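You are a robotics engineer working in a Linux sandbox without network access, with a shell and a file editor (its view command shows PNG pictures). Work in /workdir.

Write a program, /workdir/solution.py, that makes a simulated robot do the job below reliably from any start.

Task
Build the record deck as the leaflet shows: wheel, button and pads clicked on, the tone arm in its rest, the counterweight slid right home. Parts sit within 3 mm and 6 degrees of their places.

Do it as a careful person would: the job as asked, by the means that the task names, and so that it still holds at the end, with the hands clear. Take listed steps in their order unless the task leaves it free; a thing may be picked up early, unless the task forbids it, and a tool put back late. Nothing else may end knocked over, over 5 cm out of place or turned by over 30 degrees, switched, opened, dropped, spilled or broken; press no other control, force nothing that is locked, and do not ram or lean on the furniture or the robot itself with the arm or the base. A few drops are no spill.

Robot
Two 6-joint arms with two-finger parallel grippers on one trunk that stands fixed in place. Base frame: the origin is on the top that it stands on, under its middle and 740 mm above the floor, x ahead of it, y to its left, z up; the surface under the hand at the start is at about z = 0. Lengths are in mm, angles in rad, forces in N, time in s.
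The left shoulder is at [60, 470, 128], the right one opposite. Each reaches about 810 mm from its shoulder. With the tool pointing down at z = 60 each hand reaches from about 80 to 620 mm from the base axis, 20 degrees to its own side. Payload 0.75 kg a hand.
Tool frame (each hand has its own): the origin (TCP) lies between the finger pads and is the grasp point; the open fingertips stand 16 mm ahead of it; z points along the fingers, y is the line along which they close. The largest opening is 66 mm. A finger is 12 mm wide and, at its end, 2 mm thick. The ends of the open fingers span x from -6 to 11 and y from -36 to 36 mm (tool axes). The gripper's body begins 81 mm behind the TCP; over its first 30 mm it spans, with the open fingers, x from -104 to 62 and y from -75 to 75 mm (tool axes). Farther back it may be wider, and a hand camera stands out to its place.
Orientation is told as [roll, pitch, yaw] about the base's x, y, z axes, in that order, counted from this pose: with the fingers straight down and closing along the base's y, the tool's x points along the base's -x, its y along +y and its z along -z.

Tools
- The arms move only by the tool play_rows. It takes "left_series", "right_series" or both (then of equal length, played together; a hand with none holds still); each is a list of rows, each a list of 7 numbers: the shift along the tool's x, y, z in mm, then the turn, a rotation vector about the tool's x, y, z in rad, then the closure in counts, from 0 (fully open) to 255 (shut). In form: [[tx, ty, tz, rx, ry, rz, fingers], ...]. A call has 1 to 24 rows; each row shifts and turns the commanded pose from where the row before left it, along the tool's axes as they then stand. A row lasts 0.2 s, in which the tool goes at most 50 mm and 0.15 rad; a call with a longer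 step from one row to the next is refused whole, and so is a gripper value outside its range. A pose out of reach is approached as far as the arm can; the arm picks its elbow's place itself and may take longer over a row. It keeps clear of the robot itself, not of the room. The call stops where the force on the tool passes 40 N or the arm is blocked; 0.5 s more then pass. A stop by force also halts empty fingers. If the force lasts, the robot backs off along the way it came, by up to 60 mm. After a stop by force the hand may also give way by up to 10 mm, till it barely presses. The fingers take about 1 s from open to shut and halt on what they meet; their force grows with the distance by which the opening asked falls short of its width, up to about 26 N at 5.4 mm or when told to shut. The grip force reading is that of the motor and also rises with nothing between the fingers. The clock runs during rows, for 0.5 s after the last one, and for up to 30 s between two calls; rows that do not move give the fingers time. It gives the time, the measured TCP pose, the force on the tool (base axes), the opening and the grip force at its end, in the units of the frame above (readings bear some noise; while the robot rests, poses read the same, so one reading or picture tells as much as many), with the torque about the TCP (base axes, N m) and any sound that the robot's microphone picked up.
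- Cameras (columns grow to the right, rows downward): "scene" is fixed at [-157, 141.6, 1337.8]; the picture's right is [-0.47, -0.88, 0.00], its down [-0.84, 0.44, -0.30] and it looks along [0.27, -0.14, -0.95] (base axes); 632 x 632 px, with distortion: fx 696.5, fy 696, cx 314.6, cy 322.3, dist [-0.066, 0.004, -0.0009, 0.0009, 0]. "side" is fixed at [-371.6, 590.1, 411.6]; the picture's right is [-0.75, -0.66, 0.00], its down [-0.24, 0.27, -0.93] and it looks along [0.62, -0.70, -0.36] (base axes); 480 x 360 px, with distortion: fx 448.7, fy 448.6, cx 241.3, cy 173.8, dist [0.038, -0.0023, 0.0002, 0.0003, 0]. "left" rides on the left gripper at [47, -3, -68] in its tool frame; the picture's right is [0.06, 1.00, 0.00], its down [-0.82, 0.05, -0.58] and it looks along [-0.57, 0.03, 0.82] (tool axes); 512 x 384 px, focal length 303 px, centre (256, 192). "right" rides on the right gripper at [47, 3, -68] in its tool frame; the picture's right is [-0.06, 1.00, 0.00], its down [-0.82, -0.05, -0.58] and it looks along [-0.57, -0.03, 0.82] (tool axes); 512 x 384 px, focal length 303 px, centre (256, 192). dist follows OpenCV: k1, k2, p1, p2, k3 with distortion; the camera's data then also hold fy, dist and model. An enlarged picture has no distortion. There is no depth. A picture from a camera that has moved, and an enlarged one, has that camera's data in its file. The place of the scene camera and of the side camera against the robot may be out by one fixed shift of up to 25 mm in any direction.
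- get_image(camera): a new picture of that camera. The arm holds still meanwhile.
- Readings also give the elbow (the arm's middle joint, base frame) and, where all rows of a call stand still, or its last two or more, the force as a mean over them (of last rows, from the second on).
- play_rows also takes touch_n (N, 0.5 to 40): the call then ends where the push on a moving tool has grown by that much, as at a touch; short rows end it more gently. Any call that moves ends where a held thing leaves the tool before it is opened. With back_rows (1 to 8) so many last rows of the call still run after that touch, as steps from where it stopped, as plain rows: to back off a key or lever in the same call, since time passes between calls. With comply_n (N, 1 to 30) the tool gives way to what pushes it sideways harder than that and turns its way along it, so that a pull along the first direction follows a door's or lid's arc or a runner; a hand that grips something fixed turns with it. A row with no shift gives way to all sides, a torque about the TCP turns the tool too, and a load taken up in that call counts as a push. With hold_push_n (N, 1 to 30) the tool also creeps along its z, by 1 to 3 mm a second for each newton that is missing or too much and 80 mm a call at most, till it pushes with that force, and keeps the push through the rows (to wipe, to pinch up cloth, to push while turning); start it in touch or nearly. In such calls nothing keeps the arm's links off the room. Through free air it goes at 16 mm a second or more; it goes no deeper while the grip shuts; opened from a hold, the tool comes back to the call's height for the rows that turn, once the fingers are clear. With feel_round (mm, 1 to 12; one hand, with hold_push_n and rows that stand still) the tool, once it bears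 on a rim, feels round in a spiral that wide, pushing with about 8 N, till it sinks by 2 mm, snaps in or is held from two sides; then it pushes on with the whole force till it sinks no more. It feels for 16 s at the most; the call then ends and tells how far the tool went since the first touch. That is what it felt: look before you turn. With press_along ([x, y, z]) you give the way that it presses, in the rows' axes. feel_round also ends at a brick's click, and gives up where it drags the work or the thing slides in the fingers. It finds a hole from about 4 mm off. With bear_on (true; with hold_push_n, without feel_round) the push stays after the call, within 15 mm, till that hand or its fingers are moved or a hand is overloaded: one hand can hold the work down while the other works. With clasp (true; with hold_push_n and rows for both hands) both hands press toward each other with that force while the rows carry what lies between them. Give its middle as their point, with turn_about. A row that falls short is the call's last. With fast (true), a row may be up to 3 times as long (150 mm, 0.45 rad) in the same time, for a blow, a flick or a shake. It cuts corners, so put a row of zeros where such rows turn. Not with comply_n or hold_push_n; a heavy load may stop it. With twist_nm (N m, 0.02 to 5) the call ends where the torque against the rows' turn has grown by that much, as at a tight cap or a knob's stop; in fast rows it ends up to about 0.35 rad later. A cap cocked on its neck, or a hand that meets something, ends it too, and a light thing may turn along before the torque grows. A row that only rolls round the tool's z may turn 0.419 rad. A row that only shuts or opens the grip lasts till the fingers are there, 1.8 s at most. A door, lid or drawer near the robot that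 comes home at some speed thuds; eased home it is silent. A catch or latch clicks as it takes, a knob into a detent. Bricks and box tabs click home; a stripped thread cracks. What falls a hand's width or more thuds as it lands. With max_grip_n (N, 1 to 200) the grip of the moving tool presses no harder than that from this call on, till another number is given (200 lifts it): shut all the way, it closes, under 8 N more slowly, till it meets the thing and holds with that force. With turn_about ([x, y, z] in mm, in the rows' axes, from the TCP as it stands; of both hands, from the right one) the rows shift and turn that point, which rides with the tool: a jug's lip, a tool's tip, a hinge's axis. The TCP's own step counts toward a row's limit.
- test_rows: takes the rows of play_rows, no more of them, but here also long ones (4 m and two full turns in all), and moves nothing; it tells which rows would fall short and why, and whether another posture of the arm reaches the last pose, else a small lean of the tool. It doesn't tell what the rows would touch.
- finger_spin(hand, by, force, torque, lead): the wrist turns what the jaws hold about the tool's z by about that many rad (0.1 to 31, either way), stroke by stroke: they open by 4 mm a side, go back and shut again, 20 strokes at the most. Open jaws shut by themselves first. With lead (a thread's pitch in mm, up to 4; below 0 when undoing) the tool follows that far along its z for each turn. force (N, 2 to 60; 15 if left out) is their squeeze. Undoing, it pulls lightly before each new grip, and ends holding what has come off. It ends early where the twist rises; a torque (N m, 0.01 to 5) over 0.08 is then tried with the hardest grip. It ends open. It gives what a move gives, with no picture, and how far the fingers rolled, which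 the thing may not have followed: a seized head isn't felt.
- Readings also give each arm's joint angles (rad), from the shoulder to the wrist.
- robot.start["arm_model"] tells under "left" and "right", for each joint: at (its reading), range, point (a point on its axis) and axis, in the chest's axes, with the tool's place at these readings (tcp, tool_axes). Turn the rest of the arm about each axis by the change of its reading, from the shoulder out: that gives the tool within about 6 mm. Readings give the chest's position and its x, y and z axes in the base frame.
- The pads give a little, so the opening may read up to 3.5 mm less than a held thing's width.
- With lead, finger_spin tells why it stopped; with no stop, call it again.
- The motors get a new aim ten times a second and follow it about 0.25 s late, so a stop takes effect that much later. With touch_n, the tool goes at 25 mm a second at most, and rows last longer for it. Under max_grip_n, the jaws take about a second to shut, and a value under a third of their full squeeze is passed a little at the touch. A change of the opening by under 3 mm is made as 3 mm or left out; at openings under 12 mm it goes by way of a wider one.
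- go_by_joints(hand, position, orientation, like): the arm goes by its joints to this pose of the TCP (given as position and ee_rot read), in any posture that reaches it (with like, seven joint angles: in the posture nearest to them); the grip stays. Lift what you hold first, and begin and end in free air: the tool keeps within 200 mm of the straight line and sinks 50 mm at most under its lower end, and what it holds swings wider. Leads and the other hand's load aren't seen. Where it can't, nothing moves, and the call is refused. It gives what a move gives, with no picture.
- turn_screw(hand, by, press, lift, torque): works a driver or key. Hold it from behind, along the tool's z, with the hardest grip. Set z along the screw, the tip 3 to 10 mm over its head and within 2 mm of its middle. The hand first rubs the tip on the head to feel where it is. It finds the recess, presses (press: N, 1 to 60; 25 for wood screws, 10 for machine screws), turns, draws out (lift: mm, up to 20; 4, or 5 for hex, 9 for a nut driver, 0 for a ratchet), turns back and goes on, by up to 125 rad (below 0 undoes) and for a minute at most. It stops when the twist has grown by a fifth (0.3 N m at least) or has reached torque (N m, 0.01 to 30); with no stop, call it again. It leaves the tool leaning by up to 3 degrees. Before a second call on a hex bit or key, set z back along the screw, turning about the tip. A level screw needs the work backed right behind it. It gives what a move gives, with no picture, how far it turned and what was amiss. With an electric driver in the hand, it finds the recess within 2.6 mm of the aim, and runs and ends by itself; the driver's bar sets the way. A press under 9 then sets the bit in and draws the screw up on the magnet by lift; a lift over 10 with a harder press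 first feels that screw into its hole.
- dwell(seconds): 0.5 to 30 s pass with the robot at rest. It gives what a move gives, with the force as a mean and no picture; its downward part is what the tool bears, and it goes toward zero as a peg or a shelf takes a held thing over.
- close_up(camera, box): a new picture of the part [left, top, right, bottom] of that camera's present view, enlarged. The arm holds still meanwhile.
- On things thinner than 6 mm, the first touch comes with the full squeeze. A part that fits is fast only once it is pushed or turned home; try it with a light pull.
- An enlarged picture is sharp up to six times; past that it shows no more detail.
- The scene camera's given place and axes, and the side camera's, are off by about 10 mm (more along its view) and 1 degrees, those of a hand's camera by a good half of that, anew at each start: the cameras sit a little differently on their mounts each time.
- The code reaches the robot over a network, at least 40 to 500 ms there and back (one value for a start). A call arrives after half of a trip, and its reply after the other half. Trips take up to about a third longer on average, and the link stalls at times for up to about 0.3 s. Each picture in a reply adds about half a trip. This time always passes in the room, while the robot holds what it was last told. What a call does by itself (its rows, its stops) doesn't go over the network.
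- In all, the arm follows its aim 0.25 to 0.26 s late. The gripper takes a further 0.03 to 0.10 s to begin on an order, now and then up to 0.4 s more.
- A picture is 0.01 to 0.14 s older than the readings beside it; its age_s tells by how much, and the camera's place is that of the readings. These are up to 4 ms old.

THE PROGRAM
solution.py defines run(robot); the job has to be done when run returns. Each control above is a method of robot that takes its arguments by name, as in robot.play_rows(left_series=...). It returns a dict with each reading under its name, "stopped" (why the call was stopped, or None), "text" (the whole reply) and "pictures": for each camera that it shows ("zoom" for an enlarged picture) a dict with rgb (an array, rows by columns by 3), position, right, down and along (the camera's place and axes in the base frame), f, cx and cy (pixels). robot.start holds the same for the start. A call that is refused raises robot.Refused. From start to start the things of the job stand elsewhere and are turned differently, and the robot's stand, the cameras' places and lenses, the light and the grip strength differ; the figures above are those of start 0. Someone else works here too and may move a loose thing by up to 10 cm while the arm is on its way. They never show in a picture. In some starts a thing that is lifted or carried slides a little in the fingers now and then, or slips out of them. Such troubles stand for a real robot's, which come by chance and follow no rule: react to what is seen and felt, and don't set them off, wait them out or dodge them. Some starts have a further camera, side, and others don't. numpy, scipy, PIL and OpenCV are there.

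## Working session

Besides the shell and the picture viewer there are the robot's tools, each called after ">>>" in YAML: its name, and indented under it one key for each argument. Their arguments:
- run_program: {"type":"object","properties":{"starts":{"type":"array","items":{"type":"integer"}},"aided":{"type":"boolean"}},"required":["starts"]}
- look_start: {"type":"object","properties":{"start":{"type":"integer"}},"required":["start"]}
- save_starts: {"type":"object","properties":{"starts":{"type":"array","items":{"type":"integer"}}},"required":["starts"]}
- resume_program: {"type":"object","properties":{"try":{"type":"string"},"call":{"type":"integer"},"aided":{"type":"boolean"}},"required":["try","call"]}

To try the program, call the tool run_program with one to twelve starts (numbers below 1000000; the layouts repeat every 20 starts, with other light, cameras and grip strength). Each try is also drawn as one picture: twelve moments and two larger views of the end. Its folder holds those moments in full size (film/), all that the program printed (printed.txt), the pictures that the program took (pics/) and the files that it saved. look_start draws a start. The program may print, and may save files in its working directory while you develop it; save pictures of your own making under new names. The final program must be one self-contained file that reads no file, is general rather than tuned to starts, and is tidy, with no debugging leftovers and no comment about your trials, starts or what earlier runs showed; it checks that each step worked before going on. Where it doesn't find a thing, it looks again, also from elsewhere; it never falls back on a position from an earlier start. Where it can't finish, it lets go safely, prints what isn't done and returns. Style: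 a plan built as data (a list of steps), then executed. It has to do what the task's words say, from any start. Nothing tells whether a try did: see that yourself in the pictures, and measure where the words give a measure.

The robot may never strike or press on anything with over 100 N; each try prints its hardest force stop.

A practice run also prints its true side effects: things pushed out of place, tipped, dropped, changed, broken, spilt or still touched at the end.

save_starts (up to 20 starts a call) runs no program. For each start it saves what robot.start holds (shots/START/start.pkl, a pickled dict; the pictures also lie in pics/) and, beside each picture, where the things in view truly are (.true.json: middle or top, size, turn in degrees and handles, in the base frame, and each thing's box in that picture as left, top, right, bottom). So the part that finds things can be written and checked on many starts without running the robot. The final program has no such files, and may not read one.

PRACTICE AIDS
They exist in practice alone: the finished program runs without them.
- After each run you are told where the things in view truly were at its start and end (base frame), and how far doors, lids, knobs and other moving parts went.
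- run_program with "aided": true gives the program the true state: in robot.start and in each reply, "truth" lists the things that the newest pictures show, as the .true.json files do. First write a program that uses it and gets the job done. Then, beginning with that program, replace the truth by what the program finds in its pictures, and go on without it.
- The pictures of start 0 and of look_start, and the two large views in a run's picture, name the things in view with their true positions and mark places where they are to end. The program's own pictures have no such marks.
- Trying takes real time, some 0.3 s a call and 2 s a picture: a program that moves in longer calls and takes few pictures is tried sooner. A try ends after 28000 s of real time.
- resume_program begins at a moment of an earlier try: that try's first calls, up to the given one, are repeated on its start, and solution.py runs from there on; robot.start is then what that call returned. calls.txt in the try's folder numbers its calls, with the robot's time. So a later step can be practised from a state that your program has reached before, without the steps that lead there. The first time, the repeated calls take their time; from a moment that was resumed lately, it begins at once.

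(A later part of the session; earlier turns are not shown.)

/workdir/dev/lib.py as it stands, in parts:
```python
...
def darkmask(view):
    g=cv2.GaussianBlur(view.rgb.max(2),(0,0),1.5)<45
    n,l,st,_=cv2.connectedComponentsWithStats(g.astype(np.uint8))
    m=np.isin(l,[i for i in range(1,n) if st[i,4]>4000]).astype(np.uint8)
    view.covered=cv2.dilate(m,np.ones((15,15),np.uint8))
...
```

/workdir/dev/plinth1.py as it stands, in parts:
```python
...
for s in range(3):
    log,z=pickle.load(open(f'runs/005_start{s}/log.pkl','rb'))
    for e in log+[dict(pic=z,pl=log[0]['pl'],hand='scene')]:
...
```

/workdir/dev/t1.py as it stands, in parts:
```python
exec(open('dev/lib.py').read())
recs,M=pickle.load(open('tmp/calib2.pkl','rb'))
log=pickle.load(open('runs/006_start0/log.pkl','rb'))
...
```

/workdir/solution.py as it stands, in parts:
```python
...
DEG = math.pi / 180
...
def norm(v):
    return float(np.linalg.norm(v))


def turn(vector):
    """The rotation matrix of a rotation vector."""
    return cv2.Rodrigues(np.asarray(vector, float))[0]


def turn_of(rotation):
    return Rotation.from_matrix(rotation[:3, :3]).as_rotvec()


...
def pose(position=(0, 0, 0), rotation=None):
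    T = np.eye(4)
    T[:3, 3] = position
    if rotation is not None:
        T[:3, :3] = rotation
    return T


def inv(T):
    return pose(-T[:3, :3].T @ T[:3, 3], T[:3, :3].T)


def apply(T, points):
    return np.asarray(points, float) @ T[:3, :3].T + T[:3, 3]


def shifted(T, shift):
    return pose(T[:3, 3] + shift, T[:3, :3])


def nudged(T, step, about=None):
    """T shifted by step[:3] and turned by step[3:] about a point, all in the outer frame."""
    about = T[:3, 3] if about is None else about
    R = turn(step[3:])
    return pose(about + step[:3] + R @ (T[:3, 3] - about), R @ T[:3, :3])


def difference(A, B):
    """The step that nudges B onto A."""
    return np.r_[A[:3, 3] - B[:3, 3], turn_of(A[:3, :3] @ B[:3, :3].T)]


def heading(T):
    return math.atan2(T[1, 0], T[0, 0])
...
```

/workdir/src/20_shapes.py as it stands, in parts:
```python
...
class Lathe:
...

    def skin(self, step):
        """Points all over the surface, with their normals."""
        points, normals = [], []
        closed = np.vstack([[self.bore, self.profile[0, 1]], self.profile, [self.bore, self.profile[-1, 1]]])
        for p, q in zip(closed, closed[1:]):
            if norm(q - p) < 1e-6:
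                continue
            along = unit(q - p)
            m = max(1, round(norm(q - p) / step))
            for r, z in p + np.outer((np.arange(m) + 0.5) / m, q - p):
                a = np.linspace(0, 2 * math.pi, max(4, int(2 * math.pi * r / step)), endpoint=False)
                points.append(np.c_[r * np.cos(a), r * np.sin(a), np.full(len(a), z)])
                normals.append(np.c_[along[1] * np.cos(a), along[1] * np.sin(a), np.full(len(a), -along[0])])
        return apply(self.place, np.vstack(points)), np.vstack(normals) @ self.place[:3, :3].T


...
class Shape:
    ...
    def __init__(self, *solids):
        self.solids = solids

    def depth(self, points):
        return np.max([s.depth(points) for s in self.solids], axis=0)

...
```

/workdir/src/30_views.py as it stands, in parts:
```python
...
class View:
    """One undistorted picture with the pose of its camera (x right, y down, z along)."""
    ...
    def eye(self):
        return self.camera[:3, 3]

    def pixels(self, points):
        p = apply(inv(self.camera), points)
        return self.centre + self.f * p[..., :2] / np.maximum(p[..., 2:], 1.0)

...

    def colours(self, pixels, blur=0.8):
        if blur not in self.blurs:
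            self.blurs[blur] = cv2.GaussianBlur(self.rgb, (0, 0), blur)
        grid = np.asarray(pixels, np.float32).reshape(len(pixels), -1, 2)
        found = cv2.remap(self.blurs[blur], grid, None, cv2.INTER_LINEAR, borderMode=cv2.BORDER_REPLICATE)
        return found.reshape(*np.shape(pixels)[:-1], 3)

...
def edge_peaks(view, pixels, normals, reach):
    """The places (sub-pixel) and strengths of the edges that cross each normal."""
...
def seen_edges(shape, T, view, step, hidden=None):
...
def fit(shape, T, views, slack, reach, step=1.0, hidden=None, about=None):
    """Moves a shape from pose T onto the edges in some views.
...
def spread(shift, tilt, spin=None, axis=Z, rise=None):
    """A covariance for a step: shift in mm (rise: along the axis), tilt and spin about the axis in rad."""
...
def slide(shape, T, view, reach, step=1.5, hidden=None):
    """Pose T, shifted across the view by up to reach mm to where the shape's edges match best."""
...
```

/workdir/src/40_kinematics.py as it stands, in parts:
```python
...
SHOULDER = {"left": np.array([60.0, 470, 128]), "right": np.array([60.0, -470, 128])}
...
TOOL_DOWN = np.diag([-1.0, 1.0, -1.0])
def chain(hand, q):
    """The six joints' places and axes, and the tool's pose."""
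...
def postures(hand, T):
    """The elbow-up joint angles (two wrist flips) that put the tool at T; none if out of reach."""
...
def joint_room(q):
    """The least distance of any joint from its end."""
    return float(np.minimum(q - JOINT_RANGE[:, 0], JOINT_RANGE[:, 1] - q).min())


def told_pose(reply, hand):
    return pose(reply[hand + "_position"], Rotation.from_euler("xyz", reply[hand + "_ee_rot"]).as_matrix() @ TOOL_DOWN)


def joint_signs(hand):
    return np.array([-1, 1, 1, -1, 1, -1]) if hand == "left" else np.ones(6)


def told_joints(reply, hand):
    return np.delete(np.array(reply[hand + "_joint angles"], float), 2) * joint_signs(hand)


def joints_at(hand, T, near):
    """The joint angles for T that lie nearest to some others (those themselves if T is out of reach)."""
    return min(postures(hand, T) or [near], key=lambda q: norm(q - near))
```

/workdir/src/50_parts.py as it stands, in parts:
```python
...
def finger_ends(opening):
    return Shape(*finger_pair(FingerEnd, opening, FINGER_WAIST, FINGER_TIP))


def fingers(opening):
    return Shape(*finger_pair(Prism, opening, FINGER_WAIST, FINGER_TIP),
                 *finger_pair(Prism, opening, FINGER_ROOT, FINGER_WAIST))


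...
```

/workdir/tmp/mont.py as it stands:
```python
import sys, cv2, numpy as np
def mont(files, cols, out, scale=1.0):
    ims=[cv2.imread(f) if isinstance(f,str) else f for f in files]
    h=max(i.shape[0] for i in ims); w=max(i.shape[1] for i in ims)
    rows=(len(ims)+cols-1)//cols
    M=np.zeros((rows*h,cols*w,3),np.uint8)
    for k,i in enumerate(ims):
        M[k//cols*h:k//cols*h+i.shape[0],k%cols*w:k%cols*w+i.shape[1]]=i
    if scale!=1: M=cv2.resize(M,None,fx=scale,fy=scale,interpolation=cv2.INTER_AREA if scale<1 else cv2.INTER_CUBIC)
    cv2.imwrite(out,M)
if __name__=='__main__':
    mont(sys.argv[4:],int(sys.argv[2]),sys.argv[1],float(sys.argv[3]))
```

View /workdir/tmp/m1.png

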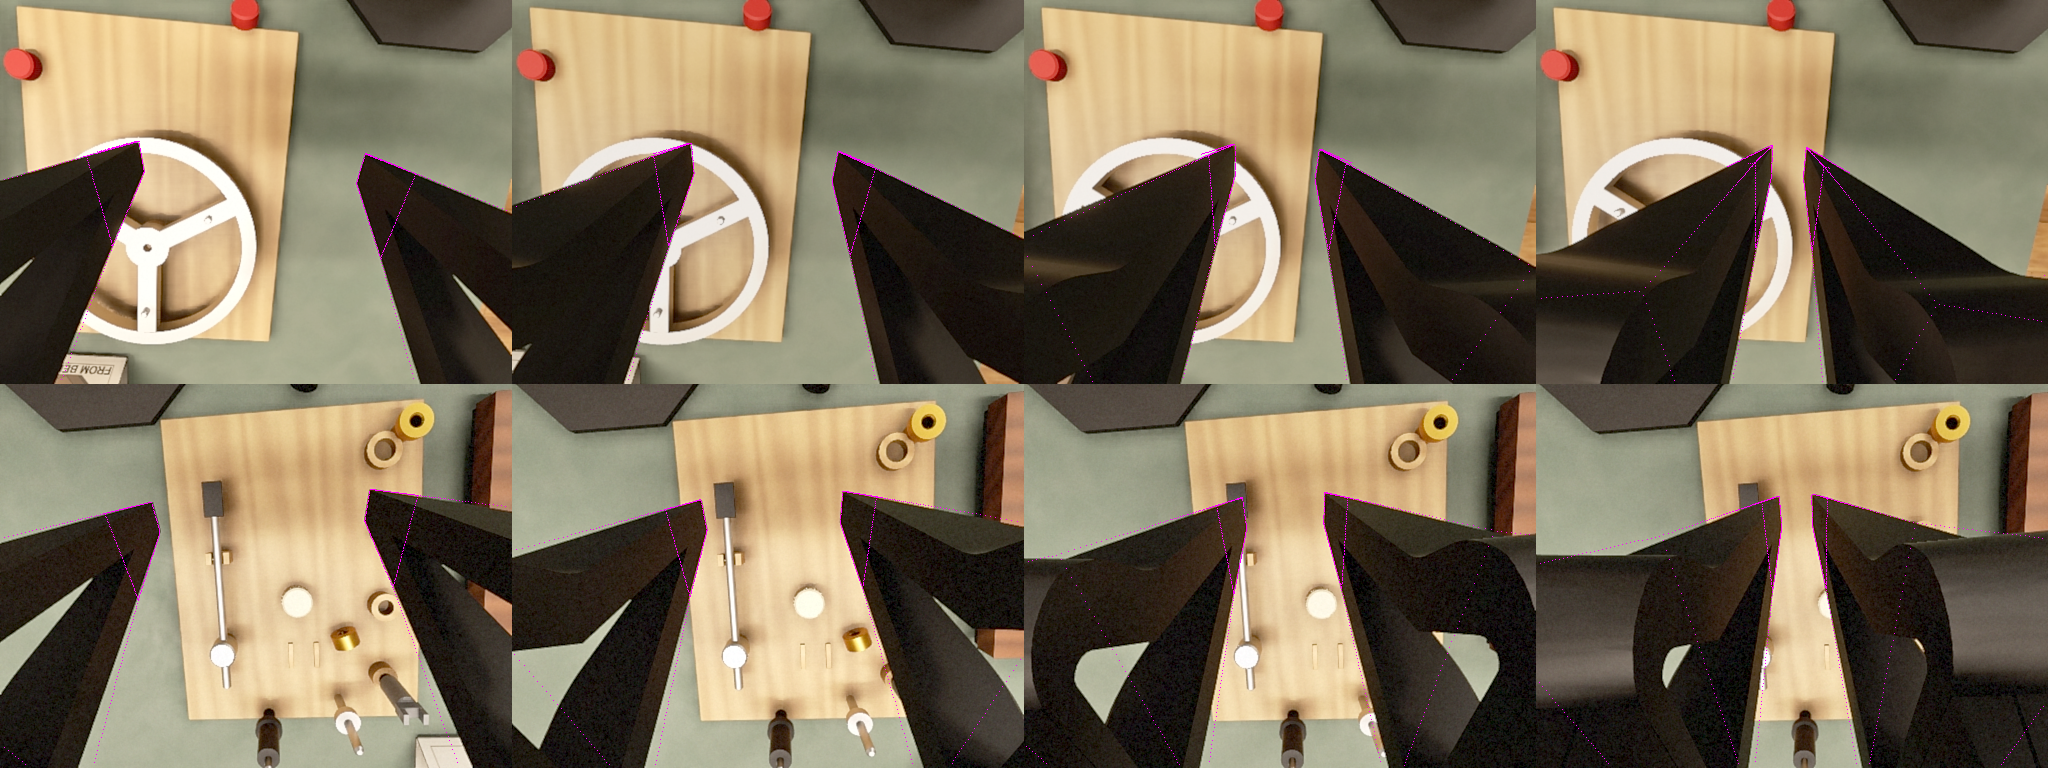

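```bash
cd /workdir && cat >> src/40_kinematics.py <<'EOF'


def weight_torques(hand, q):
    """Roughly what the arm's own weight puts on each joint, in N m."""
    places, axes, T = chain(hand, q)
    middles = places + (np.vstack([places[1:], T[:3, 3]]) - places) * np.array([[0, 0.7, 0.5, 0.5, 0.5, -0.3]]).T
    weights = np.array([0, 0.8, 0.33, 0.4, 0.12, 0.55]) * 9.81e-3
    levers = np.array([weights[j:] @ (middles[j:] - places[j]) for j in range(6)])
    return axes[:, 1] * levers[:, 0] - axes[:, 0] * levers[:, 1]
EOF
cat > src/60_hand.py <<'EOF'
# ---------------------------------------------------------------- one arm with its gripper and camera

# What an arm's readings don't tell: joint offsets, the camera's seat, the stand's height, joint give per N m.
FLAW_SPREAD = np.r_[np.full(6, 2 * DEG), 5, 5, 5, np.full(3, 0.8 * DEG), 1.5, 0.1 * DEG]
FULL_OPENING = 66.0


def closure_for(opening):
    return int(np.clip(round(255 * (1 - opening / FULL_OPENING)), 0, 255))


class Hand:
    """Poses are true ones, in the base frame, unless they are called told (as the motors read them)."""

    def __init__(self, robot, name):
        self.robot, self.name = robot, name
        self.flaws = np.zeros(len(FLAW_SPREAD))
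        self.note(robot.start)
        self.told_mount = inv(self.told) @ View(robot.start["pictures"][name]).told
        self.aim, self.closure = self.told, 0
        self.load, self.load_pose = None, None

    def note(self, reply):
        self.reply = reply
        self.told = told_pose(reply, self.name)
        self.q = joints_at(self.name, self.told, told_joints(reply, self.name))
        self.opening = reply[self.name + "_gripper_width"]
        return reply

    def tool_at(self, q, flaws=None):
        flaws = self.flaws if flaws is None else flaws
        return shifted(chain(self.name, q + flaws[:6] + flaws[13] * weight_torques(self.name, q))[2], Z * flaws[12])

    def mount(self, flaws=None):
        return self.told_mount @ nudged(np.eye(4), (self.flaws if flaws is None else flaws)[6:12])

    @property
    def tool(self):
        return self.tool_at(self.q)

    def joints_for(self, T, near):
        """The joint readings at which the tool truly is at T."""
        q = joints_at(self.name, shifted(T, -Z * self.flaws[12]), near + self.flaws[:6])
        return q - self.flaws[:6] - self.flaws[13] * weight_torques(self.name, q)

    def travel(self, q):
        """Goes by the joints to these readings."""
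        aim = chain(self.name, q)[2]
        self.note(self.robot.go_by_joints(
            hand=self.name, position=aim[:3, 3].tolist(),
            orientation=Rotation.from_matrix(aim[:3, :3] @ TOOL_DOWN).as_euler("xyz").tolist(),
            like=np.insert(q * joint_signs(self.name), 2, 0).tolist()))
        self.aim = aim

    def play(self, aims, **options):
        """Plays rows through some told poses; gives why they stopped early, or None."""
        for first in range(0, len(aims), 24):
            rows = []
            for aim in aims[first:first + 24]:
                step, self.aim = inv(self.aim) @ aim, aim
                rows.append([*step[:3, 3].tolist(), *turn_of(step).tolist(), self.closure])
            stopped = self.note(self.robot.play_rows(**{self.name + "_series": rows}, **options))["stopped"]
            if stopped:
                return stopped
        return None

    def line(self, start, end, speed):
        """Told poses on the straight way between two, for a speed in mm a second."""
        step = difference(end, start)
        count = max(1, math.ceil(max(norm(step[:3]) / (0.2 * speed), norm(step[3:]) / 0.12) - 1e-6))
        return [nudged(start, step * (i + 1) / count) for i in range(count)]

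    def aim_for(self, T):
        return chain(self.name, self.joints_for(T, self.q))[2]

    def move(self, *legs, **options):
        """Goes straight from pose to pose; each leg is (pose, speed)."""
        aims = [self.aim]
        for T, speed in legs:
            aims += self.line(aims[-1], self.aim_for(T), speed)
        return self.play(aims[1:], **options)

    def set_opening(self, opening, **options):
        self.closure = closure_for(opening)
        self.play([self.aim], **options)

    def view_of(self, picture):
        view = View(picture)
        view.q = joints_at(self.name, view.told @ inv(self.told_mount), self.q)
        view.tool = self.tool_at(view.q)
        view.camera = view.tool @ self.mount()
        view.cover(fingers(self.opening), view.tool)
        return view

    def look(self, points=None):
        """The camera's whole picture, or an enlarged one of the part that holds some points."""
        if points is None:
            return self.view_of(self.robot.get_image(camera=self.name)["pictures"][self.name])
        whole = View(self.robot.start["pictures"][self.name], self.tool @ self.mount())
        box = whole.box_round(whole.pixels(points))
        return self.view_of(self.robot.close_up(camera=self.name, box=box)["pictures"]["zoom"])


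class Calibration:
    """Finds both arms' flaws and the plinth's place from pictures of the plinth and of the fingers."""

    def __init__(self, hands, plinth):
        self.hands, self.guess, self.plinth = list(hands), plinth, plinth
        self.sightings = []

    def add(self, hand, view, T, information, floor, of_fingers=False):
        """Notes that a view shows the plinth (or the fingers) at T, with a covariance floor."""
        covariance = np.linalg.inv(information + 1e-6 * np.eye(6)) + floor
        whitening = np.linalg.cholesky(np.linalg.inv(covariance)).T
        self.sightings.append((hand, view.q, view.camera, T, whitening, of_fingers))

    def unpack(self, x):
        flaws = dict(zip(self.hands, x[3:].reshape(len(self.hands), -1) * FLAW_SPREAD))
        return flaws, nudged(self.guess, np.r_[30 * x[:2], 0, 0, 0, 0.1 * x[2]])

    def misfits(self, x):
        flaws, plinth = self.unpack(x)
        found = []
        for hand, q, camera, T, whitening, of_fingers in self.sightings:
            seen = inv(hand.mount(flaws[hand]))
            if not of_fingers:
                seen = seen @ inv(hand.tool_at(q, flaws[hand])) @ plinth
            found.append(whitening @ difference(camera @ seen, T))
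        return np.array(found)

    def solve(self):
        x = np.zeros(3 + len(self.hands) * len(FLAW_SPREAD))
        for tolerance in (1e6, 300, 30, 12):
            misfits = self.misfits(x)
            trust = np.repeat(1 / (1 + (misfits ** 2).sum(axis=1) / tolerance), 6)
            J = np.array([(self.misfits(x + 1e-4 * e) - misfits).ravel() / 1e-4 for e in np.eye(len(x))]).T
            x -= np.linalg.solve(J.T @ (J * trust[:, None]) + np.eye(len(x)), J.T @ (trust * misfits.ravel()) + x)
        flaws, self.plinth = self.unpack(x)
        for hand in self.hands:
            hand.flaws = flaws[hand]
        return np.linalg.norm(self.misfits(x), axis=1)
EOF
python3 - <<'EOF'
s=open('/workdir/src/30_views.py').read()
s=s.replace('''    def colours(self''','''    def cover(self, shape, T):
        """Marks the part of the picture that a shape (with a little margin) fills."""
        for solid in shape.solids:
            for corners in solid.pieces():
                hull = cv2.convexHull(np.round(np.clip(self.pixels(apply(T, corners)), -9999, 9999)).astype(np.int32))
                cv2.fillConvexPoly(self.covered, hull, 1)
                cv2.polylines(self.covered, [hull], True, 1, max(1, round(self.f / 50)))

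    def box_round(self, pixels):
        """A box for an enlarged picture that holds these pixels."""
        low, high = np.clip(pixels.min(axis=0), 0, self.size), np.clip(pixels.max(axis=0), 0, self.size)
        size = self.size * np.clip(((high - low) / self.size).max(), 1 / 6, 1)
        corner = np.clip((low + high - size) / 2, 0, self.size - size)
        return [int(round(v)) for v in (*corner, *(corner + size))]

    def colours(self''')
open('/workdir/src/30_views.py','w').write(s)
s=open('/workdir/src/20_shapes.py').read()
s=s.replace('''    def skin(self, step):
        """Points all over''','''    def pieces(self):
        """The corners of convex pieces that make up the solid."""
        a = np.linspace(0, 2 * math.pi, 25)
        circle = np.c_[np.cos(a), np.sin(a), np.zeros(25)]
        for (r0, z0), (r1, z1) in zip(self.profile, self.profile[1:]):
            rims = np.array([r * circle + z * Z for r, z in ((r0, z0), (r1, z1), (self.bore, z0), (self.bore, z1))])
            for sector in [rims[:, k:k + 2] for k in range(24)] if self.bore > 20 else [rims[:2]] if z1 > z0 else []:
                yield apply(self.place, sector.reshape(-1, 3))

    def skin(self, step):
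        """Points all over''')
s=s.replace('''    def skin(self, step):
        points, normals = [], []
        for (a, b''','''    def pieces(self):
        yield self.corners

    def skin(self, step):
        points, normals = [], []
        for (a, b''')
s=s.replace('''        self.solids = solids

''','''        self.solids = solids
        self.corners = np.vstack([piece for s in solids for piece in s.pieces()])

''')
open('/workdir/src/20_shapes.py','w').write(s)
EOF
cat > build.sh <<'EOF'
#!/bin/bash
# usage: build.sh [extra files...]  -> solution.py
cd /workdir
python3 - "$@" <<'PY'
import glob,sys
parts=[open(f).read().rstrip('\n') for f in sorted(glob.glob('src/*.py'))+sys.argv[1:]]
open('solution.py','w').write('\n\n\n'.join(parts)+'\n')
PY
python3 -m py_compile solution.py && wc -l solution.py
EOF
chmod +x build.sh
cat > dev/exp_common.py <<'EOF'
import pickle, time, os
np.set_printoptions(precision=2,suppress=True,linewidth=200)
U6=np.array([1,1,1,DEG,DEG,DEG])
class Spy:
    def __init__(s,robot): s.r=robot; s.start=robot.start; s.Refused=robot.Refused; s.n=0; s.log=[]; s.truth={}; s.loud=False
    def __getattr__(s,name):
        f=getattr(s.r,name)
        def call(**kw):
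            r=f(**kw); s.n+=1
            s.log.append((name,kw,{k:v for k,v in r.items() if k not in('pictures',)}))
            if s.loud and name not in('get_image','close_up'): print('   #',s.n,name,{k:v for k,v in kw.items() if 'series' not in k and k not in('like','position','orientation')},'|',r['text'].split('clock')[0].replace('\n',' ')[:400])
            return r
        return call
def things(reply):
    t=reply['truth']; return t['things'] if isinstance(t,dict) else t
def view_pose(hand,target,yaw,lean,dist):
    R=turn(Z*yaw)@turn(-Y*lean)@TOOL_DOWN; C=R@hand.told_mount[:3,:4]
    return pose(np.array(target)-C[:,2]*dist-C[:,3],R)
def azimuth(hand,p): d=np.array(p)-SHOULDER[hand.name]; return math.atan2(d[1],d[0])
def go(hand,T):
    q=max(postures(hand.name,T),key=lambda q:joint_room(q)-abs(q[3])); hand.travel(hand.joints_for(T,q))
PARK={'left':pose((330,560,260),TOOL_DOWN),'right':pose((330,-560,260),TOOL_DOWN)}
def calibrate(hands,plinth):
    cal=Calibration(hands,plinth)
    for h in hands: go(h,PARK[h.name])
    for h in hands:
        side=1 if h.name=='left' else -1
        for k,(off,yaw,lean,dist) in enumerate((((0,30),0,10,260),((-10,60),50,0,230),((0,30),-50,5,230),((10,50),0,35,210),((0,70),20,-20,260),((0,20),-10,20,190))):
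            tgt=apply(plinth,(off[0],off[1]*side,0)); T=view_pose(h,tgt,azimuth(h,tgt)+yaw*DEG,lean*DEG,dist)
            if not postures(h.name,T): print('unreach',k); continue
            go(h,T); v=h.look()
            if k in(0,1):
                keep=v.covered; v.covered=0*keep; sh=finger_ends(h.opening)
                F=slide(sh,v.tool,v,10,0.7); F,s,inf=fit(sh,F,[v],spread(4,.015),2.5,0.5); v.covered=keep
                cal.add(h,v,F,inf,spread(.2,1.5*DEG),True); print('fingers',round(s,2),difference(F,v.tool)/U6)
                if k==0: cal.solve(); v.tool=h.tool_at(v.q); v.camera=v.tool@h.mount(); v.covered*=0; v.cover(fingers(h.opening),v.tool)
            P=slide(PLINTH,cal.plinth,v,45,3); P,s,inf=fit(PLINTH,P,[v],spread(15,.06),10,2)
            print(h.name,k,round(s,2),difference(P,cal.plinth)/U6)
            if s>.25: cal.add(h,v,P,inf,spread(.25,.06*DEG)); m=cal.solve()
        print(m,'\n',h.flaws/np.r_[[DEG]*6,U6,1,DEG],cal.plinth[:3,3],heading(cal.plinth)/DEG)
        go(h,PARK[h.name])
    return cal
EOF
cat > dev/exp1.py <<'EOF'
def run(robot):
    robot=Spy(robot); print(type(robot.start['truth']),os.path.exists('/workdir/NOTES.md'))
    tr={t['name']:t for t in things(robot.start)}; hands=[Hand(robot,n) for n in('left','right')]
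    t0=time.time()
    cal=calibrate(hands,pose([*tr['record deck plinth']['centre'][:2],DECK_HEIGHT]))
    print('calls',robot.n,time.time()-t0,hands[1].reply['clock'])
    pickle.dump(dict(flaws=[h.flaws for h in hands],mounts=[h.told_mount for h in hands],plinth=cal.plinth,truth=tr,aims=[h.aim for h in hands],pics=robot.start['pictures']),open('state.pkl','wb'))
EOF
./build.sh dev/exp_common.py dev/exp1.py
```

```text
777 solution.py
```

>>> run_program:
  starts: [0,2,7]
  aided: true

```text
start 0: the program ran to its end; ended at 41 s after 28 calls; force stops 0; side effects: none; picture: runs/009_start0/film.png
truly, at the start (base frame, mm): brass bearing middle [186.0, -220.0, 24.0], turned -107.0 degrees; platter spindle middle [419.0, -274.0, 45.0], turned -104.0 degrees; spoked platter middle [340.0, 250.0, 31.0], turned -90.0 degrees; arm pillar middle [434.0, -340.0, 44.0], turned 39.0 degrees; arm rest middle [395.0, -235.0, 44.0], turned -90.0 degrees; silver tone arm middle [306.0, -375.0, 30.0], turned -90.0 degrees; counterweight middle [357.0, -269.0, 19.0], turned 109.0 degrees; drive wheel middle [131.0, -294.0, 12.0], turned 165.0 degrees; cream start button middle [322.0, -310.0, 17.0], turned -84.0 degrees; red record pad middle [151.0, 316.0, 10.0], turned 73.0 degrees; red record pad middle [42.0, 289.0, 6.0], turned -117.0 degrees; red record pad middle [204.0, 147.0, 14.0], turned -2.0 degrees; record deck plinth middle [270.0, -30.0, 26.0], turned -90.0 degrees; leaflet middle [562.0, 11.0, 133.0], turned -90.0 degrees; parts board middle [300.0, -310.0, 17.0], turned -90.0 degrees; parts board middle [300.0, 250.0, 14.0], turned -90.0 degrees
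truly, at the end (base frame, mm): brass bearing middle [186.0, -220.0, 24.0], turned -107.0 degrees; platter spindle middle [419.0, -274.0, 45.0], turned -104.0 degrees; spoked platter middle [340.0, 250.0, 31.0], turned -90.0 degrees; arm pillar middle [434.0, -340.0, 44.0], turned 39.0 degrees; arm rest middle [395.0, -235.0, 44.0], turned -90.0 degrees; silver tone arm middle [306.0, -375.0, 30.0], turned -90.0 degrees; counterweight middle [357.0, -269.0, 19.0], turned 109.0 degrees; drive wheel middle [131.0, -294.0, 12.0], turned 165.0 degrees; cream start button middle [322.0, -310.0, 17.0], turned -84.0 degrees; red record pad middle [151.0, 316.0, 10.0], turned 73.0 degrees; red record pad middle [42.0, 289.0, 6.0], turned -117.0 degrees; red record pad middle [204.0, 147.0, 14.0], turned -2.0 degrees; parts board middle [300.0, -310.0, 17.0], turned -90.0 degrees; parts board middle [300.0, 250.0, 14.0], turned -90.0 degrees
<class 'list'> True
fingers 0.79 [-0.51 -2.32  3.71 -0.36 -0.23 -0.09]
left 0 0.73 [ 0.57 10.75 -7.6   2.45  0.33 -0.69]
fingers 0.82 [-0.   -0.08  0.07 -0.04 -0.54  0.04]
left 1 0.73 [-1.74 -0.13 -1.41  0.19  0.66 -0.05]
left 2 0.66 [ 0.65 -0.26  0.64 -0.3  -0.06 -0.1 ]
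left 3 0.66 [ 1.03 -0.24  0.45 -0.08 -0.34  0.25]
left 4 0.75 [-0.01 -0.54  0.3   0.03 -0.    0.04]
left 5 0.71 [ 0.31  0.69  0.16  0.11  0.02 -0.  ]
[0.79 1.61 0.88 2.15 0.85 1.97 0.63 1.84] 
 [-0.18  0.13 -0.44  0.16 -1.45 -0.84  2.18 -4.48  1.44 -0.42 -0.48 -0.52 -0.4   0.01] [275.16 -30.62  38.  ] -0.10958251257779271
fingers 0.62 [-3.22 -3.15 -6.53 -1.15  0.93  0.31]
right 0 0.74 [-8.04  7.77  3.93  1.13 -0.52  0.75]
fingers 0.61 [-0.11 -0.01  0.05 -0.84 -0.33 -0.03]
right 1 0.73 [ 0.49 -1.62 -0.92 -0.32  0.15 -0.12]
right 2 0.72 [ 0.51  0.02 -0.36 -0.16 -0.32 -0.09]
right 3 0.64 [ 0.9  -0.62  0.12  0.16 -0.07 -0.15]
right 4 0.73 [ 0.37  0.26  0.16 -0.29 -0.33  0.03]
right 5 0.62 [ 0.06  0.33 -0.09  0.18  0.03 -0.02]
[0.78 1.61 0.86 2.13 0.84 1.99 0.66 1.84 0.92 1.76 0.71 1.33 1.49 2.4  1.83 1.36] 
 [-0.57 -0.33  0.27  0.16  1.08  0.58 -0.64  7.26 -1.54 -0.29 -0.4  -0.14  0.45  0.01] [269.91 -32.73  38.  ] -0.7120625715748676
calls 28 36.6866672039032 41.0

start 2: the program ran to its end; ended at 49 s after 28 calls; force stops 0; side effects: none; picture: runs/009_start2/film.png
truly, at the start (base frame, mm): brass bearing middle [200.0, -160.0, 16.0], turned 125.0 degrees; platter spindle middle [291.0, -144.0, 37.0], turned -46.0 degrees; spoked platter middle [374.0, 287.0, 31.0], turned -91.0 degrees; arm pillar middle [474.0, -246.0, 44.0], turned -102.0 degrees; arm rest middle [445.0, -185.0, 44.0], turned -90.0 degrees; silver tone arm middle [356.0, -325.0, 30.0], turned -90.0 degrees; counterweight middle [409.0, -290.0, 19.0], turned 155.0 degrees; drive wheel middle [237.0, -214.0, 20.0], turned -32.0 degrees; cream start button middle [385.0, -237.0, 17.0], turned 107.0 degrees; red record pad middle [236.0, 385.0, 14.0], turned 117.0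 degrees; red record pad middle [204.0, 303.0, 14.0], turned 114.0 degrees; red record pad middle [208.0, 229.0, 14.0], turned -114.0 degrees; record deck plinth middle [320.0, 20.0, 26.0], turned -90.0 degrees; parts board middle [350.0, -260.0, 17.0], turned -90.0 degrees; leaflet middle [610.0, 20.0, 133.0], turned -90.0 degrees; parts board middle [334.0, 288.0, 14.0], turned -91.0 degrees
truly, at the end (base frame, mm): brass bearing middle [200.0, -160.0, 16.0], turned 125.0 degrees; platter spindle middle [299.0, -173.0, 18.0], turned 9.0 degrees; spoked platter middle [374.0, 287.0, 31.0], turned -91.0 degrees; arm pillar middle [474.0, -246.0, 44.0], turned -102.0 degrees; arm rest middle [445.0, -185.0, 44.0], turned -90.0 degrees; silver tone arm middle [356.0, -325.0, 30.0], turned -90.0 degrees; counterweight middle [409.0, -290.0, 19.0], turned 156.0 degrees; drive wheel middle [236.0, -215.0, 20.0], turned -122.0 degrees; cream start button middle [385.0, -237.0, 17.0], turned 107.0 degrees; red record pad middle [236.0, 385.0, 14.0], turned 117.0 degrees; red record pad middle [204.0, 303.0, 14.0], turned 114.0 degrees; red record pad middle [208.0, 229.0, 14.0], turned -114.0 degrees; parts board middle [334.0, 288.0, 14.0], turned -91.0 degrees; parts board middle [350.0, -260.0, 17.0], turned -90.0 degrees
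<class 'list'> True
fingers 0.77 [-1.24  1.9   4.02 -0.07  0.44 -0.23]
left 0 0.75 [-4.18  6.98 -3.79  1.09  1.45 -1.15]
fingers 0.81 [ 0.01  0.02  0.05 -0.31 -0.07 -0.14]
left 1 0.73 [ 1.45 -1.25  0.04  0.04  0.12 -0.1 ]
left 2 0.7 [-0.1   0.   -0.78 -0.15 -0.04  0.08]
left 3 0.75 [-0.41 -0.43 -0.61 -0.16  0.18 -0.02]
left 4 0.76 [ 0.31 -0.16 -0.58  0.06  0.   -0.1 ]
left 5 0.75 [-0.29  0.17  0.09 -0.    0.14 -0.08]
[0.62 1.26 0.59 1.92 1.47 1.47 1.31 1.09] 
 [-0.2   0.1  -0.25  0.71 -1.53 -1.36 -0.33 -1.22  4.51  0.02  0.32  0.04 -0.9   0.01] [325.27  20.98  38.  ] -0.04874153488130791
fingers 0.49 [-0.73 -4.55 -4.35 -0.8   0.39  0.78]
right 0 0.71 [-7.46  3.83 15.42  1.87 -0.49 -2.11]
fingers 0.49 [ 0.05  0.89 -1.19 -0.73 -0.32  0.02]
right 1 0.69 [2.09 0.5  0.52 0.56 0.08 0.09]
right 2 0.74 [-0.94  2.56 -0.4  -1.01 -0.7   0.01]
right 3 0.66 [-4.21 -2.8  -1.02  0.31  0.28  0.13]
right 4 0.72 [ 0.74  2.78 -1.28 -0.48  0.01  0.29]
right 5 0.68 [-0.97 -0.14 -0.37 -0.34  0.06 -0.05]
[ 0.82  1.37  0.8   2.12  1.33  1.52  1.29  0.93  1.8   6.21  5.55 10.58  8.02  1.4   2.49  3.33] 
 [-0.49  0.78 -1.51 -0.72  2.56 -1.26  0.7   4.83  0.11 -0.71  0.59  0.3  -4.87  0.08] [317.28  17.55  38.  ] -1.075030143902397
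calls 28 43.359418869018555 48.7

start 7: the program ran to its end; ended at 45 s after 28 calls; force stops 0; side effects: none; picture: runs/009_start7/film.png
truly, at the start (base frame, mm): brass bearing middle [210.0, -190.0, 24.0], turned 162.0 degrees; platter spindle middle [350.0, -172.0, 45.0], turned -159.0 degrees; spoked platter middle [389.0, 292.0, 31.0], turned -90.0 degrees; arm pillar middle [367.0, -237.0, 44.0], turned -165.0 degrees; arm rest middle [437.0, -193.0, 44.0], turned -89.0 degrees; silver tone arm middle [350.0, -334.0, 30.0], turned -89.0 degrees; counterweight middle [460.0, -285.0, 19.0], turned -172.0 degrees; drive wheel middle [187.0, -232.0, 12.0], turned 76.0 degrees; cream start button middle [331.0, -292.0, 17.0], turned 70.0 degrees; red record pad middle [233.0, 376.0, 14.0], turned -148.0 degrees; red record pad middle [90.0, 287.0, 6.0], turned -62.0 degrees; red record pad middle [212.0, 233.0, 14.0], turned -114.0 degrees; record deck plinth middle [320.0, 20.0, 26.0], turned -90.0 degrees; parts board middle [349.0, 292.0, 14.0], turned -90.0 degrees; leaflet middle [610.0, 32.0, 133.0], turned -90.0 degrees; parts board middle [343.0, -269.0, 17.0], turned -89.0 degrees
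truly, at the end (base frame, mm): brass bearing middle [210.0, -190.0, 24.0], turned 162.0 degrees; platter spindle middle [350.0, -172.0, 45.0], turned -159.0 degrees; spoked platter middle [389.0, 292.0, 31.0], turned -90.0 degrees; arm pillar middle [367.0, -237.0, 44.0], turned -165.0 degrees; arm rest middle [437.0, -193.0, 44.0], turned -89.0 degrees; silver tone arm middle [350.0, -334.0, 30.0], turned -89.0 degrees; counterweight middle [460.0, -285.0, 19.0], turned -172.0 degrees; drive wheel middle [187.0, -232.0, 12.0], turned 76.0 degrees; cream start button middle [331.0, -292.0, 17.0], turned 70.0 degrees; red record pad middle [233.0, 376.0, 14.0], turned -148.0 degrees; red record pad middle [90.0, 287.0, 6.0], turned -62.0 degrees; red record pad middle [212.0, 233.0, 14.0], turned -114.0 degrees; parts board middle [349.0, 292.0, 14.0], turned -90.0 degrees; parts board middle [343.0, -269.0, 17.0], turned -89.0 degrees
<class 'list'> True
fingers 0.74 [ 2.96 -2.34  2.41 -1.2  -0.61 -0.48]
left 0 0.5 [ 9.86 -4.19 11.77 -1.88 -2.92  0.97]
fingers 0.81 [ 0.01 -0.06  0.15 -0.35 -0.65 -0.28]
left 1 0.72 [-0.27 -7.01 -0.97  0.45 -1.65  0.63]
left 2 0.67 [ -1.31 -11.42   0.6   -0.18  -0.24   0.54]
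left 3 0.64 [ 2.69 -3.01 -3.07  1.15 -0.74  0.3 ]
left 4 0.7 [ 0.45 -0.37  0.06  0.    0.01  0.01]
left 5 0.73 [0.13 0.22 0.21 0.08 0.06 0.07]
[ 0.73 22.26  0.73  1.81  1.63  2.98  0.88  0.92] 
 [ 0.49  0.38 -0.48 -3.11  3.26  2.29 -0.78 -3.5  -0.79  0.55 -0.15  0.04  0.25 -0.01] [308.98  14.11  38.  ] 0.14588039450827245
fingers 0.67 [-2.5  -2.76 -3.78 -0.45  0.54  0.56]
right 0 0.79 [ 21.37 -14.62  -8.76  -3.6   -0.04  -2.04]
fingers 0.65 [-0.92 -1.72  4.03 -0.21  0.43 -0.02]
right 1 0.76 [-0.48  1.97  2.65 -0.55  0.91 -0.11]
right 2 0.75 [ 1.58  2.81 -2.04  0.13 -0.04  0.06]
right 3 0.73 [ 1.08 -2.09  0.22 -0.24 -0.7  -0.36]
right 4 0.77 [ 0.41  1.3   0.78 -0.38 -0.07 -0.03]
right 5 0.68 [ 0.71 -0.49 -0.27 -0.1  -0.2   0.01]
[ 1.14 22.74  0.87  1.09  3.53  3.38  2.07  2.15 15.23  2.51  1.69  4.17  3.56  4.12  3.15  2.06] 
 [ 0.6  -0.86 -0.3   2.18 -2.61 -2.9  -2.22  4.11  3.63  0.13  0.24 -0.29 -2.07  0.05] [320.09  26.05  38.  ] 1.5587054982966546
calls 28 38.50788331031799 44.6
```

```bash
cd /workdir && ls runs/009_start2/film; cat runs/009_start2/calls.txt | cut -c1-150 | head -30; python3 -c "
import json
for t in json.load(open('shots/2/pics/000_scene.true.json'))['things']: print(t)" | grep -i -E 'spindle|wheel|bearing'
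```

```text
00_0s.png
01_7s.png
02_7s.png
03_13s.png
04_19s.png
05_26s.png
06_26s.png
07_31s.png
08_38s.png
09_45s.png
10_45s.png
11_49s.png
1 2.3 s go_by_joints
2 4.7 s go_by_joints
3 7.2 s go_by_joints
4 7.5 s get_image
5 9.6 s go_by_joints
6 9.9 s get_image
7 12.9 s go_by_joints
8 13.3 s get_image
9 15.8 s go_by_joints
10 16.2 s get_image
11 19.5 s go_by_joints
12 19.8 s get_image
13 22.6 s go_by_joints
14 22.9 s get_image
15 25.8 s go_by_joints
16 28.3 s go_by_joints
17 28.6 s get_image
18 31.1 s go_by_joints
19 31.4 s get_image
20 34.6 s go_by_joints
21 34.9 s get_image
22 37.7 s go_by_joints
23 38.0 s get_image
24 41.6 s go_by_joints
25 41.9 s get_image
26 45.1 s go_by_joints
27 45.3 s get_image
28 48.7 s go_by_joints
{'name': 'brass bearing', 'centre': [200.0, -160.0, 16.0], 'size': [24.0, 23.0, 31.0], 'yaw': 125.0, 'tilt': 0, 'foot_top_z': [0.0, 31.0], 'box': [319, 430, 333, 445]}
{'name': 'platter spindle', 'centre': [291.0, -144.0, 37.0], 'size': [20.0, 20.0, 73.0], 'yaw': -46.0, 'tilt': 0, 'foot_top_z': [0.0, 73.0]}
{'name': 'drive wheel', 'centre': [237.0, -214.0, 20.0], 'size': [23.0, 23.0, 30.0], 'yaw': -32.0, 'tilt': 90, 'foot_top_z': [8.0, 31.0], 'box': [349, 450, 367, 465]}
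```

View /workdir/runs/009_start2/film.png

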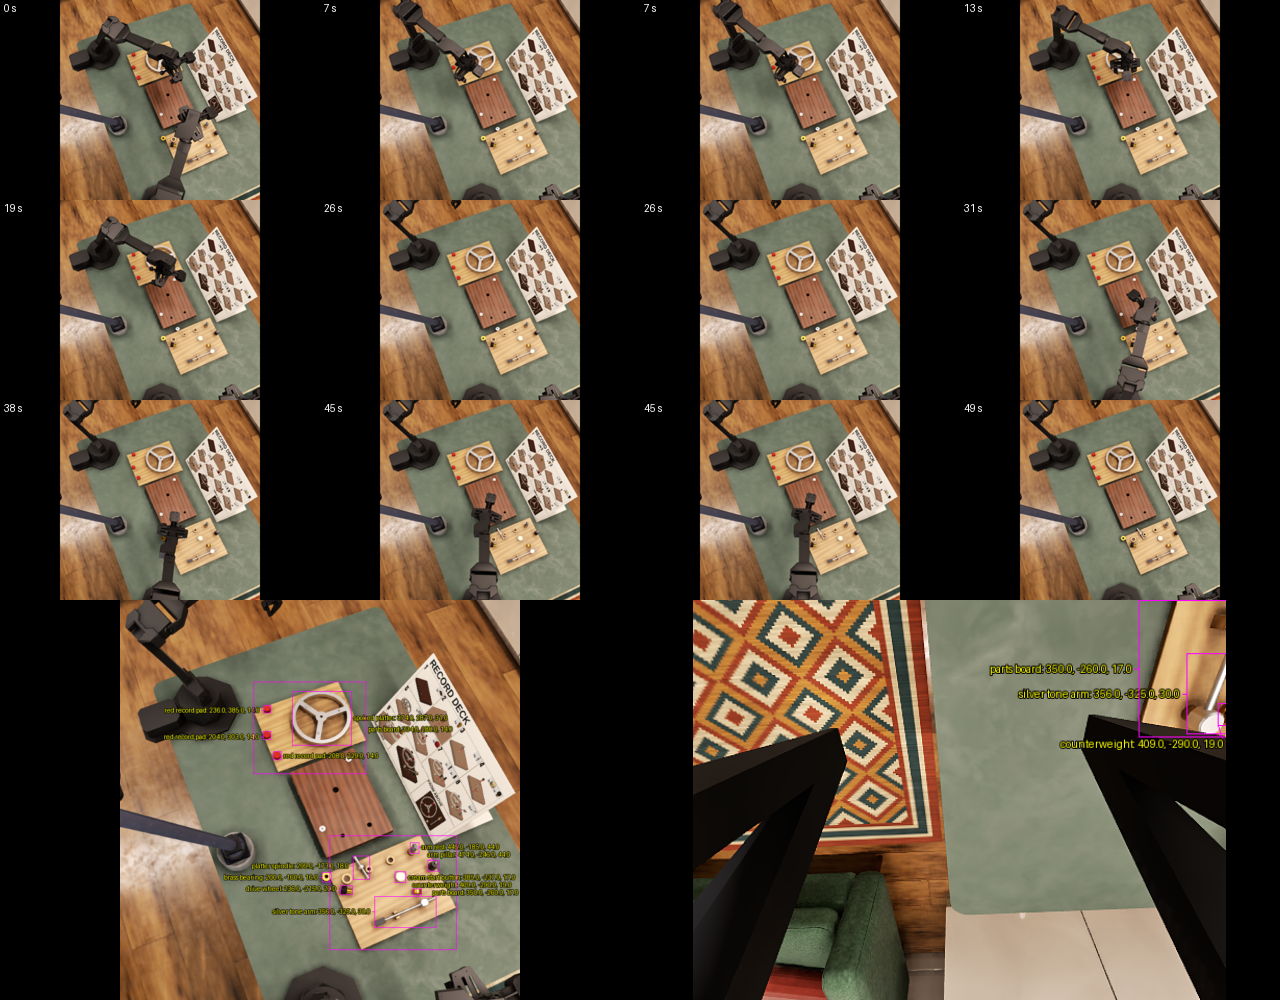

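```bash
cd /workdir
cat > dev/calib3.py <<'EOF'
exec(open('dev/lib.py').read())
from scipy.optimize import least_squares
recs,M=pickle.load(open('tmp/calib2.pkl','rb'))
out=[]
for s in range(3):
    log,z=pickle.load(open(f'runs/005_start{s}/log.pkl','rb'))
    for e in log:
        h=e['hand']; v=View(e['pic']); darkmask(v); T=pose([e['pl'][0],e['pl'][1],38])
        P=slide(PLINTH,T,v,45,3); P,sup,inf=fit(PLINTH,P,[v],spread(15,.06),10,2); P,sup,inf=fit(PLINTH,P,[v],spread(15,.06),1,1)
        pts,px,nn=seen_edges(PLINTH,P,v,1.0); pl,st=edge_peaks(v,px,nn,3); w=st*np.exp(-.5*(pl/1.0)**2); k=w.argmax(1); d=pl[np.arange(len(k)),k]; ww=w.max(1)
        q=told_joints(e['r'],h); q=joints_at(h,v.told@inv(M[h]),q)
        out.append(dict(s=s,h=h,q=q,qc=joints_at(h,e['cmd'],q),Tcp=inv(v.told)@P,T=T,pts=apply(inv(P),pts)[ww>.3],px=(px+nn*d[:,None])[ww>.3],nn=nn[ww>.3],f=v.f,c=v.centre,sup=sup))
pickle.dump(out,open('tmp/calib3.pkl','wb'))
print(np.array([o['sup'] for o in out]).round(2))
EOF
time python3 dev/calib3.py
cat > dev/calib4.py <<'EOF'
exec(open('dev/lib.py').read())
from scipy.optimize import least_squares
out=pickle.load(open('tmp/calib3.pkl','rb')); _,M=pickle.load(open('tmp/calib2.pkl','rb'))
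# intrinsics with free poses
for s in range(3):
  for h in('left','right'):
    E=[e for e in out if e['s']==s and e['h']==h and e['sup']>.5]
    H=np.zeros((5,5)); g=np.zeros(5); r0=[]
    for e in E:
        p=apply(e['Tcp'],e['pts']); u=p[:,:2]/p[:,2:]; n=e['nn']; r=((e['px']-e['c']-e['f']*u)*n).sum(1)
        pull=np.c_[n,-(n*u).sum(1)]*e['f']/p[:,2:]; A=np.c_[pull,np.cross(p,pull)]
        C=np.c_[e['f']*(u*n).sum(1)/100,n,e['f']*(u*n).sum(1)*(u**2).sum(1)/100,e['f']*u[:,1]*n[:,1]/100]
        w=1/(1+(r/.4)**2); Aw=A*w[:,None]; Pj=np.linalg.solve(A.T@Aw,Aw.T@np.c_[C,r]); R=np.c_[C,r]-A@Pj
        H+=R[:,:5].T@(R[:,:5]*w[:,None]); g+=R[:,:5].T@(R[:,5]*w); r0+=list(r)
    print(s,h,len(E),'f% cx cy k1% asp%',np.linalg.solve(H,g),'mad',1.48*np.median(np.abs(r0)))
EOF
python3 dev/calib4.py
```

```text
[0.68 0.73 0.7  0.73 0.68 0.7  0.69 0.73 0.76 0.71 0.79 0.7  0.72 0.71 0.72 0.75 0.73 0.74 0.71 0.71 0.75 0.67 0.69 0.72 0.67 0.73 0.68 0.74 0.7  0.7  0.66 0.7  0.73
 0.64 0.73 0.7  0.72 0.73 0.72 0.75 0.79 0.71 0.69 0.77 0.71 0.72 0.72 0.77 0.73 0.72 0.74 0.73 0.77 0.75 0.74 0.74 0.71 0.74 0.76 0.75 0.79 0.74 0.76 0.76 0.77 0.74
 0.66 0.77 0.74 0.75 0.77 0.75 0.62 0.75 0.7  0.73 0.78 0.76 0.62 0.73 0.78 0.78 0.72 0.78 0.71 0.75 0.46 0.74 0.73 0.73 0.74 0.72 0.7  0.51 0.2  0.41 0.71 0.7  0.69
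 0.74 0.76 0.74 0.75 0.7  0.71 0.73 0.76 0.71 0.71 0.71 0.75 0.69 0.75 0.7  0.27 0.71 0.74 0.73 0.7  0.22 0.65 0.76 0.62 0.74 0.79 0.78 0.64 0.74 0.78 0.82 0.75 0.76
 0.73 0.74 0.76 0.75 0.74 0.6  0.75 0.76 0.73 0.72 0.71 0.78]
0 left 24 f% cx cy k1% asp% [ 0.597  0.574  1.947 -0.296 -0.163] mad 0.4041013231734957
0 right 24 f% cx cy k1% asp% [ 0.139 -0.112  0.466 -0.298 -0.009] mad 0.3347421467106553
1 left 21 f% cx cy k1% asp% [ 0.021 -0.12   0.02  -0.282 -0.053] mad 0.38239513812951226
1 right 24 f% cx cy k1% asp% [ 0.025 -0.178 -0.648 -0.18   0.089] mad 0.3031127256093491
2 left 24 f% cx cy k1% asp% [ 0.484 -0.101  0.767 -0.325 -0.043] mad 0.32293196140274444
2 right 22 f% cx cy k1% asp% [ 0.042 -0.062  0.438 -0.3   -0.009] mad 0.31168738780785765
real	0m24.340s
user	0m22.947s
sys	0m0.473s
```

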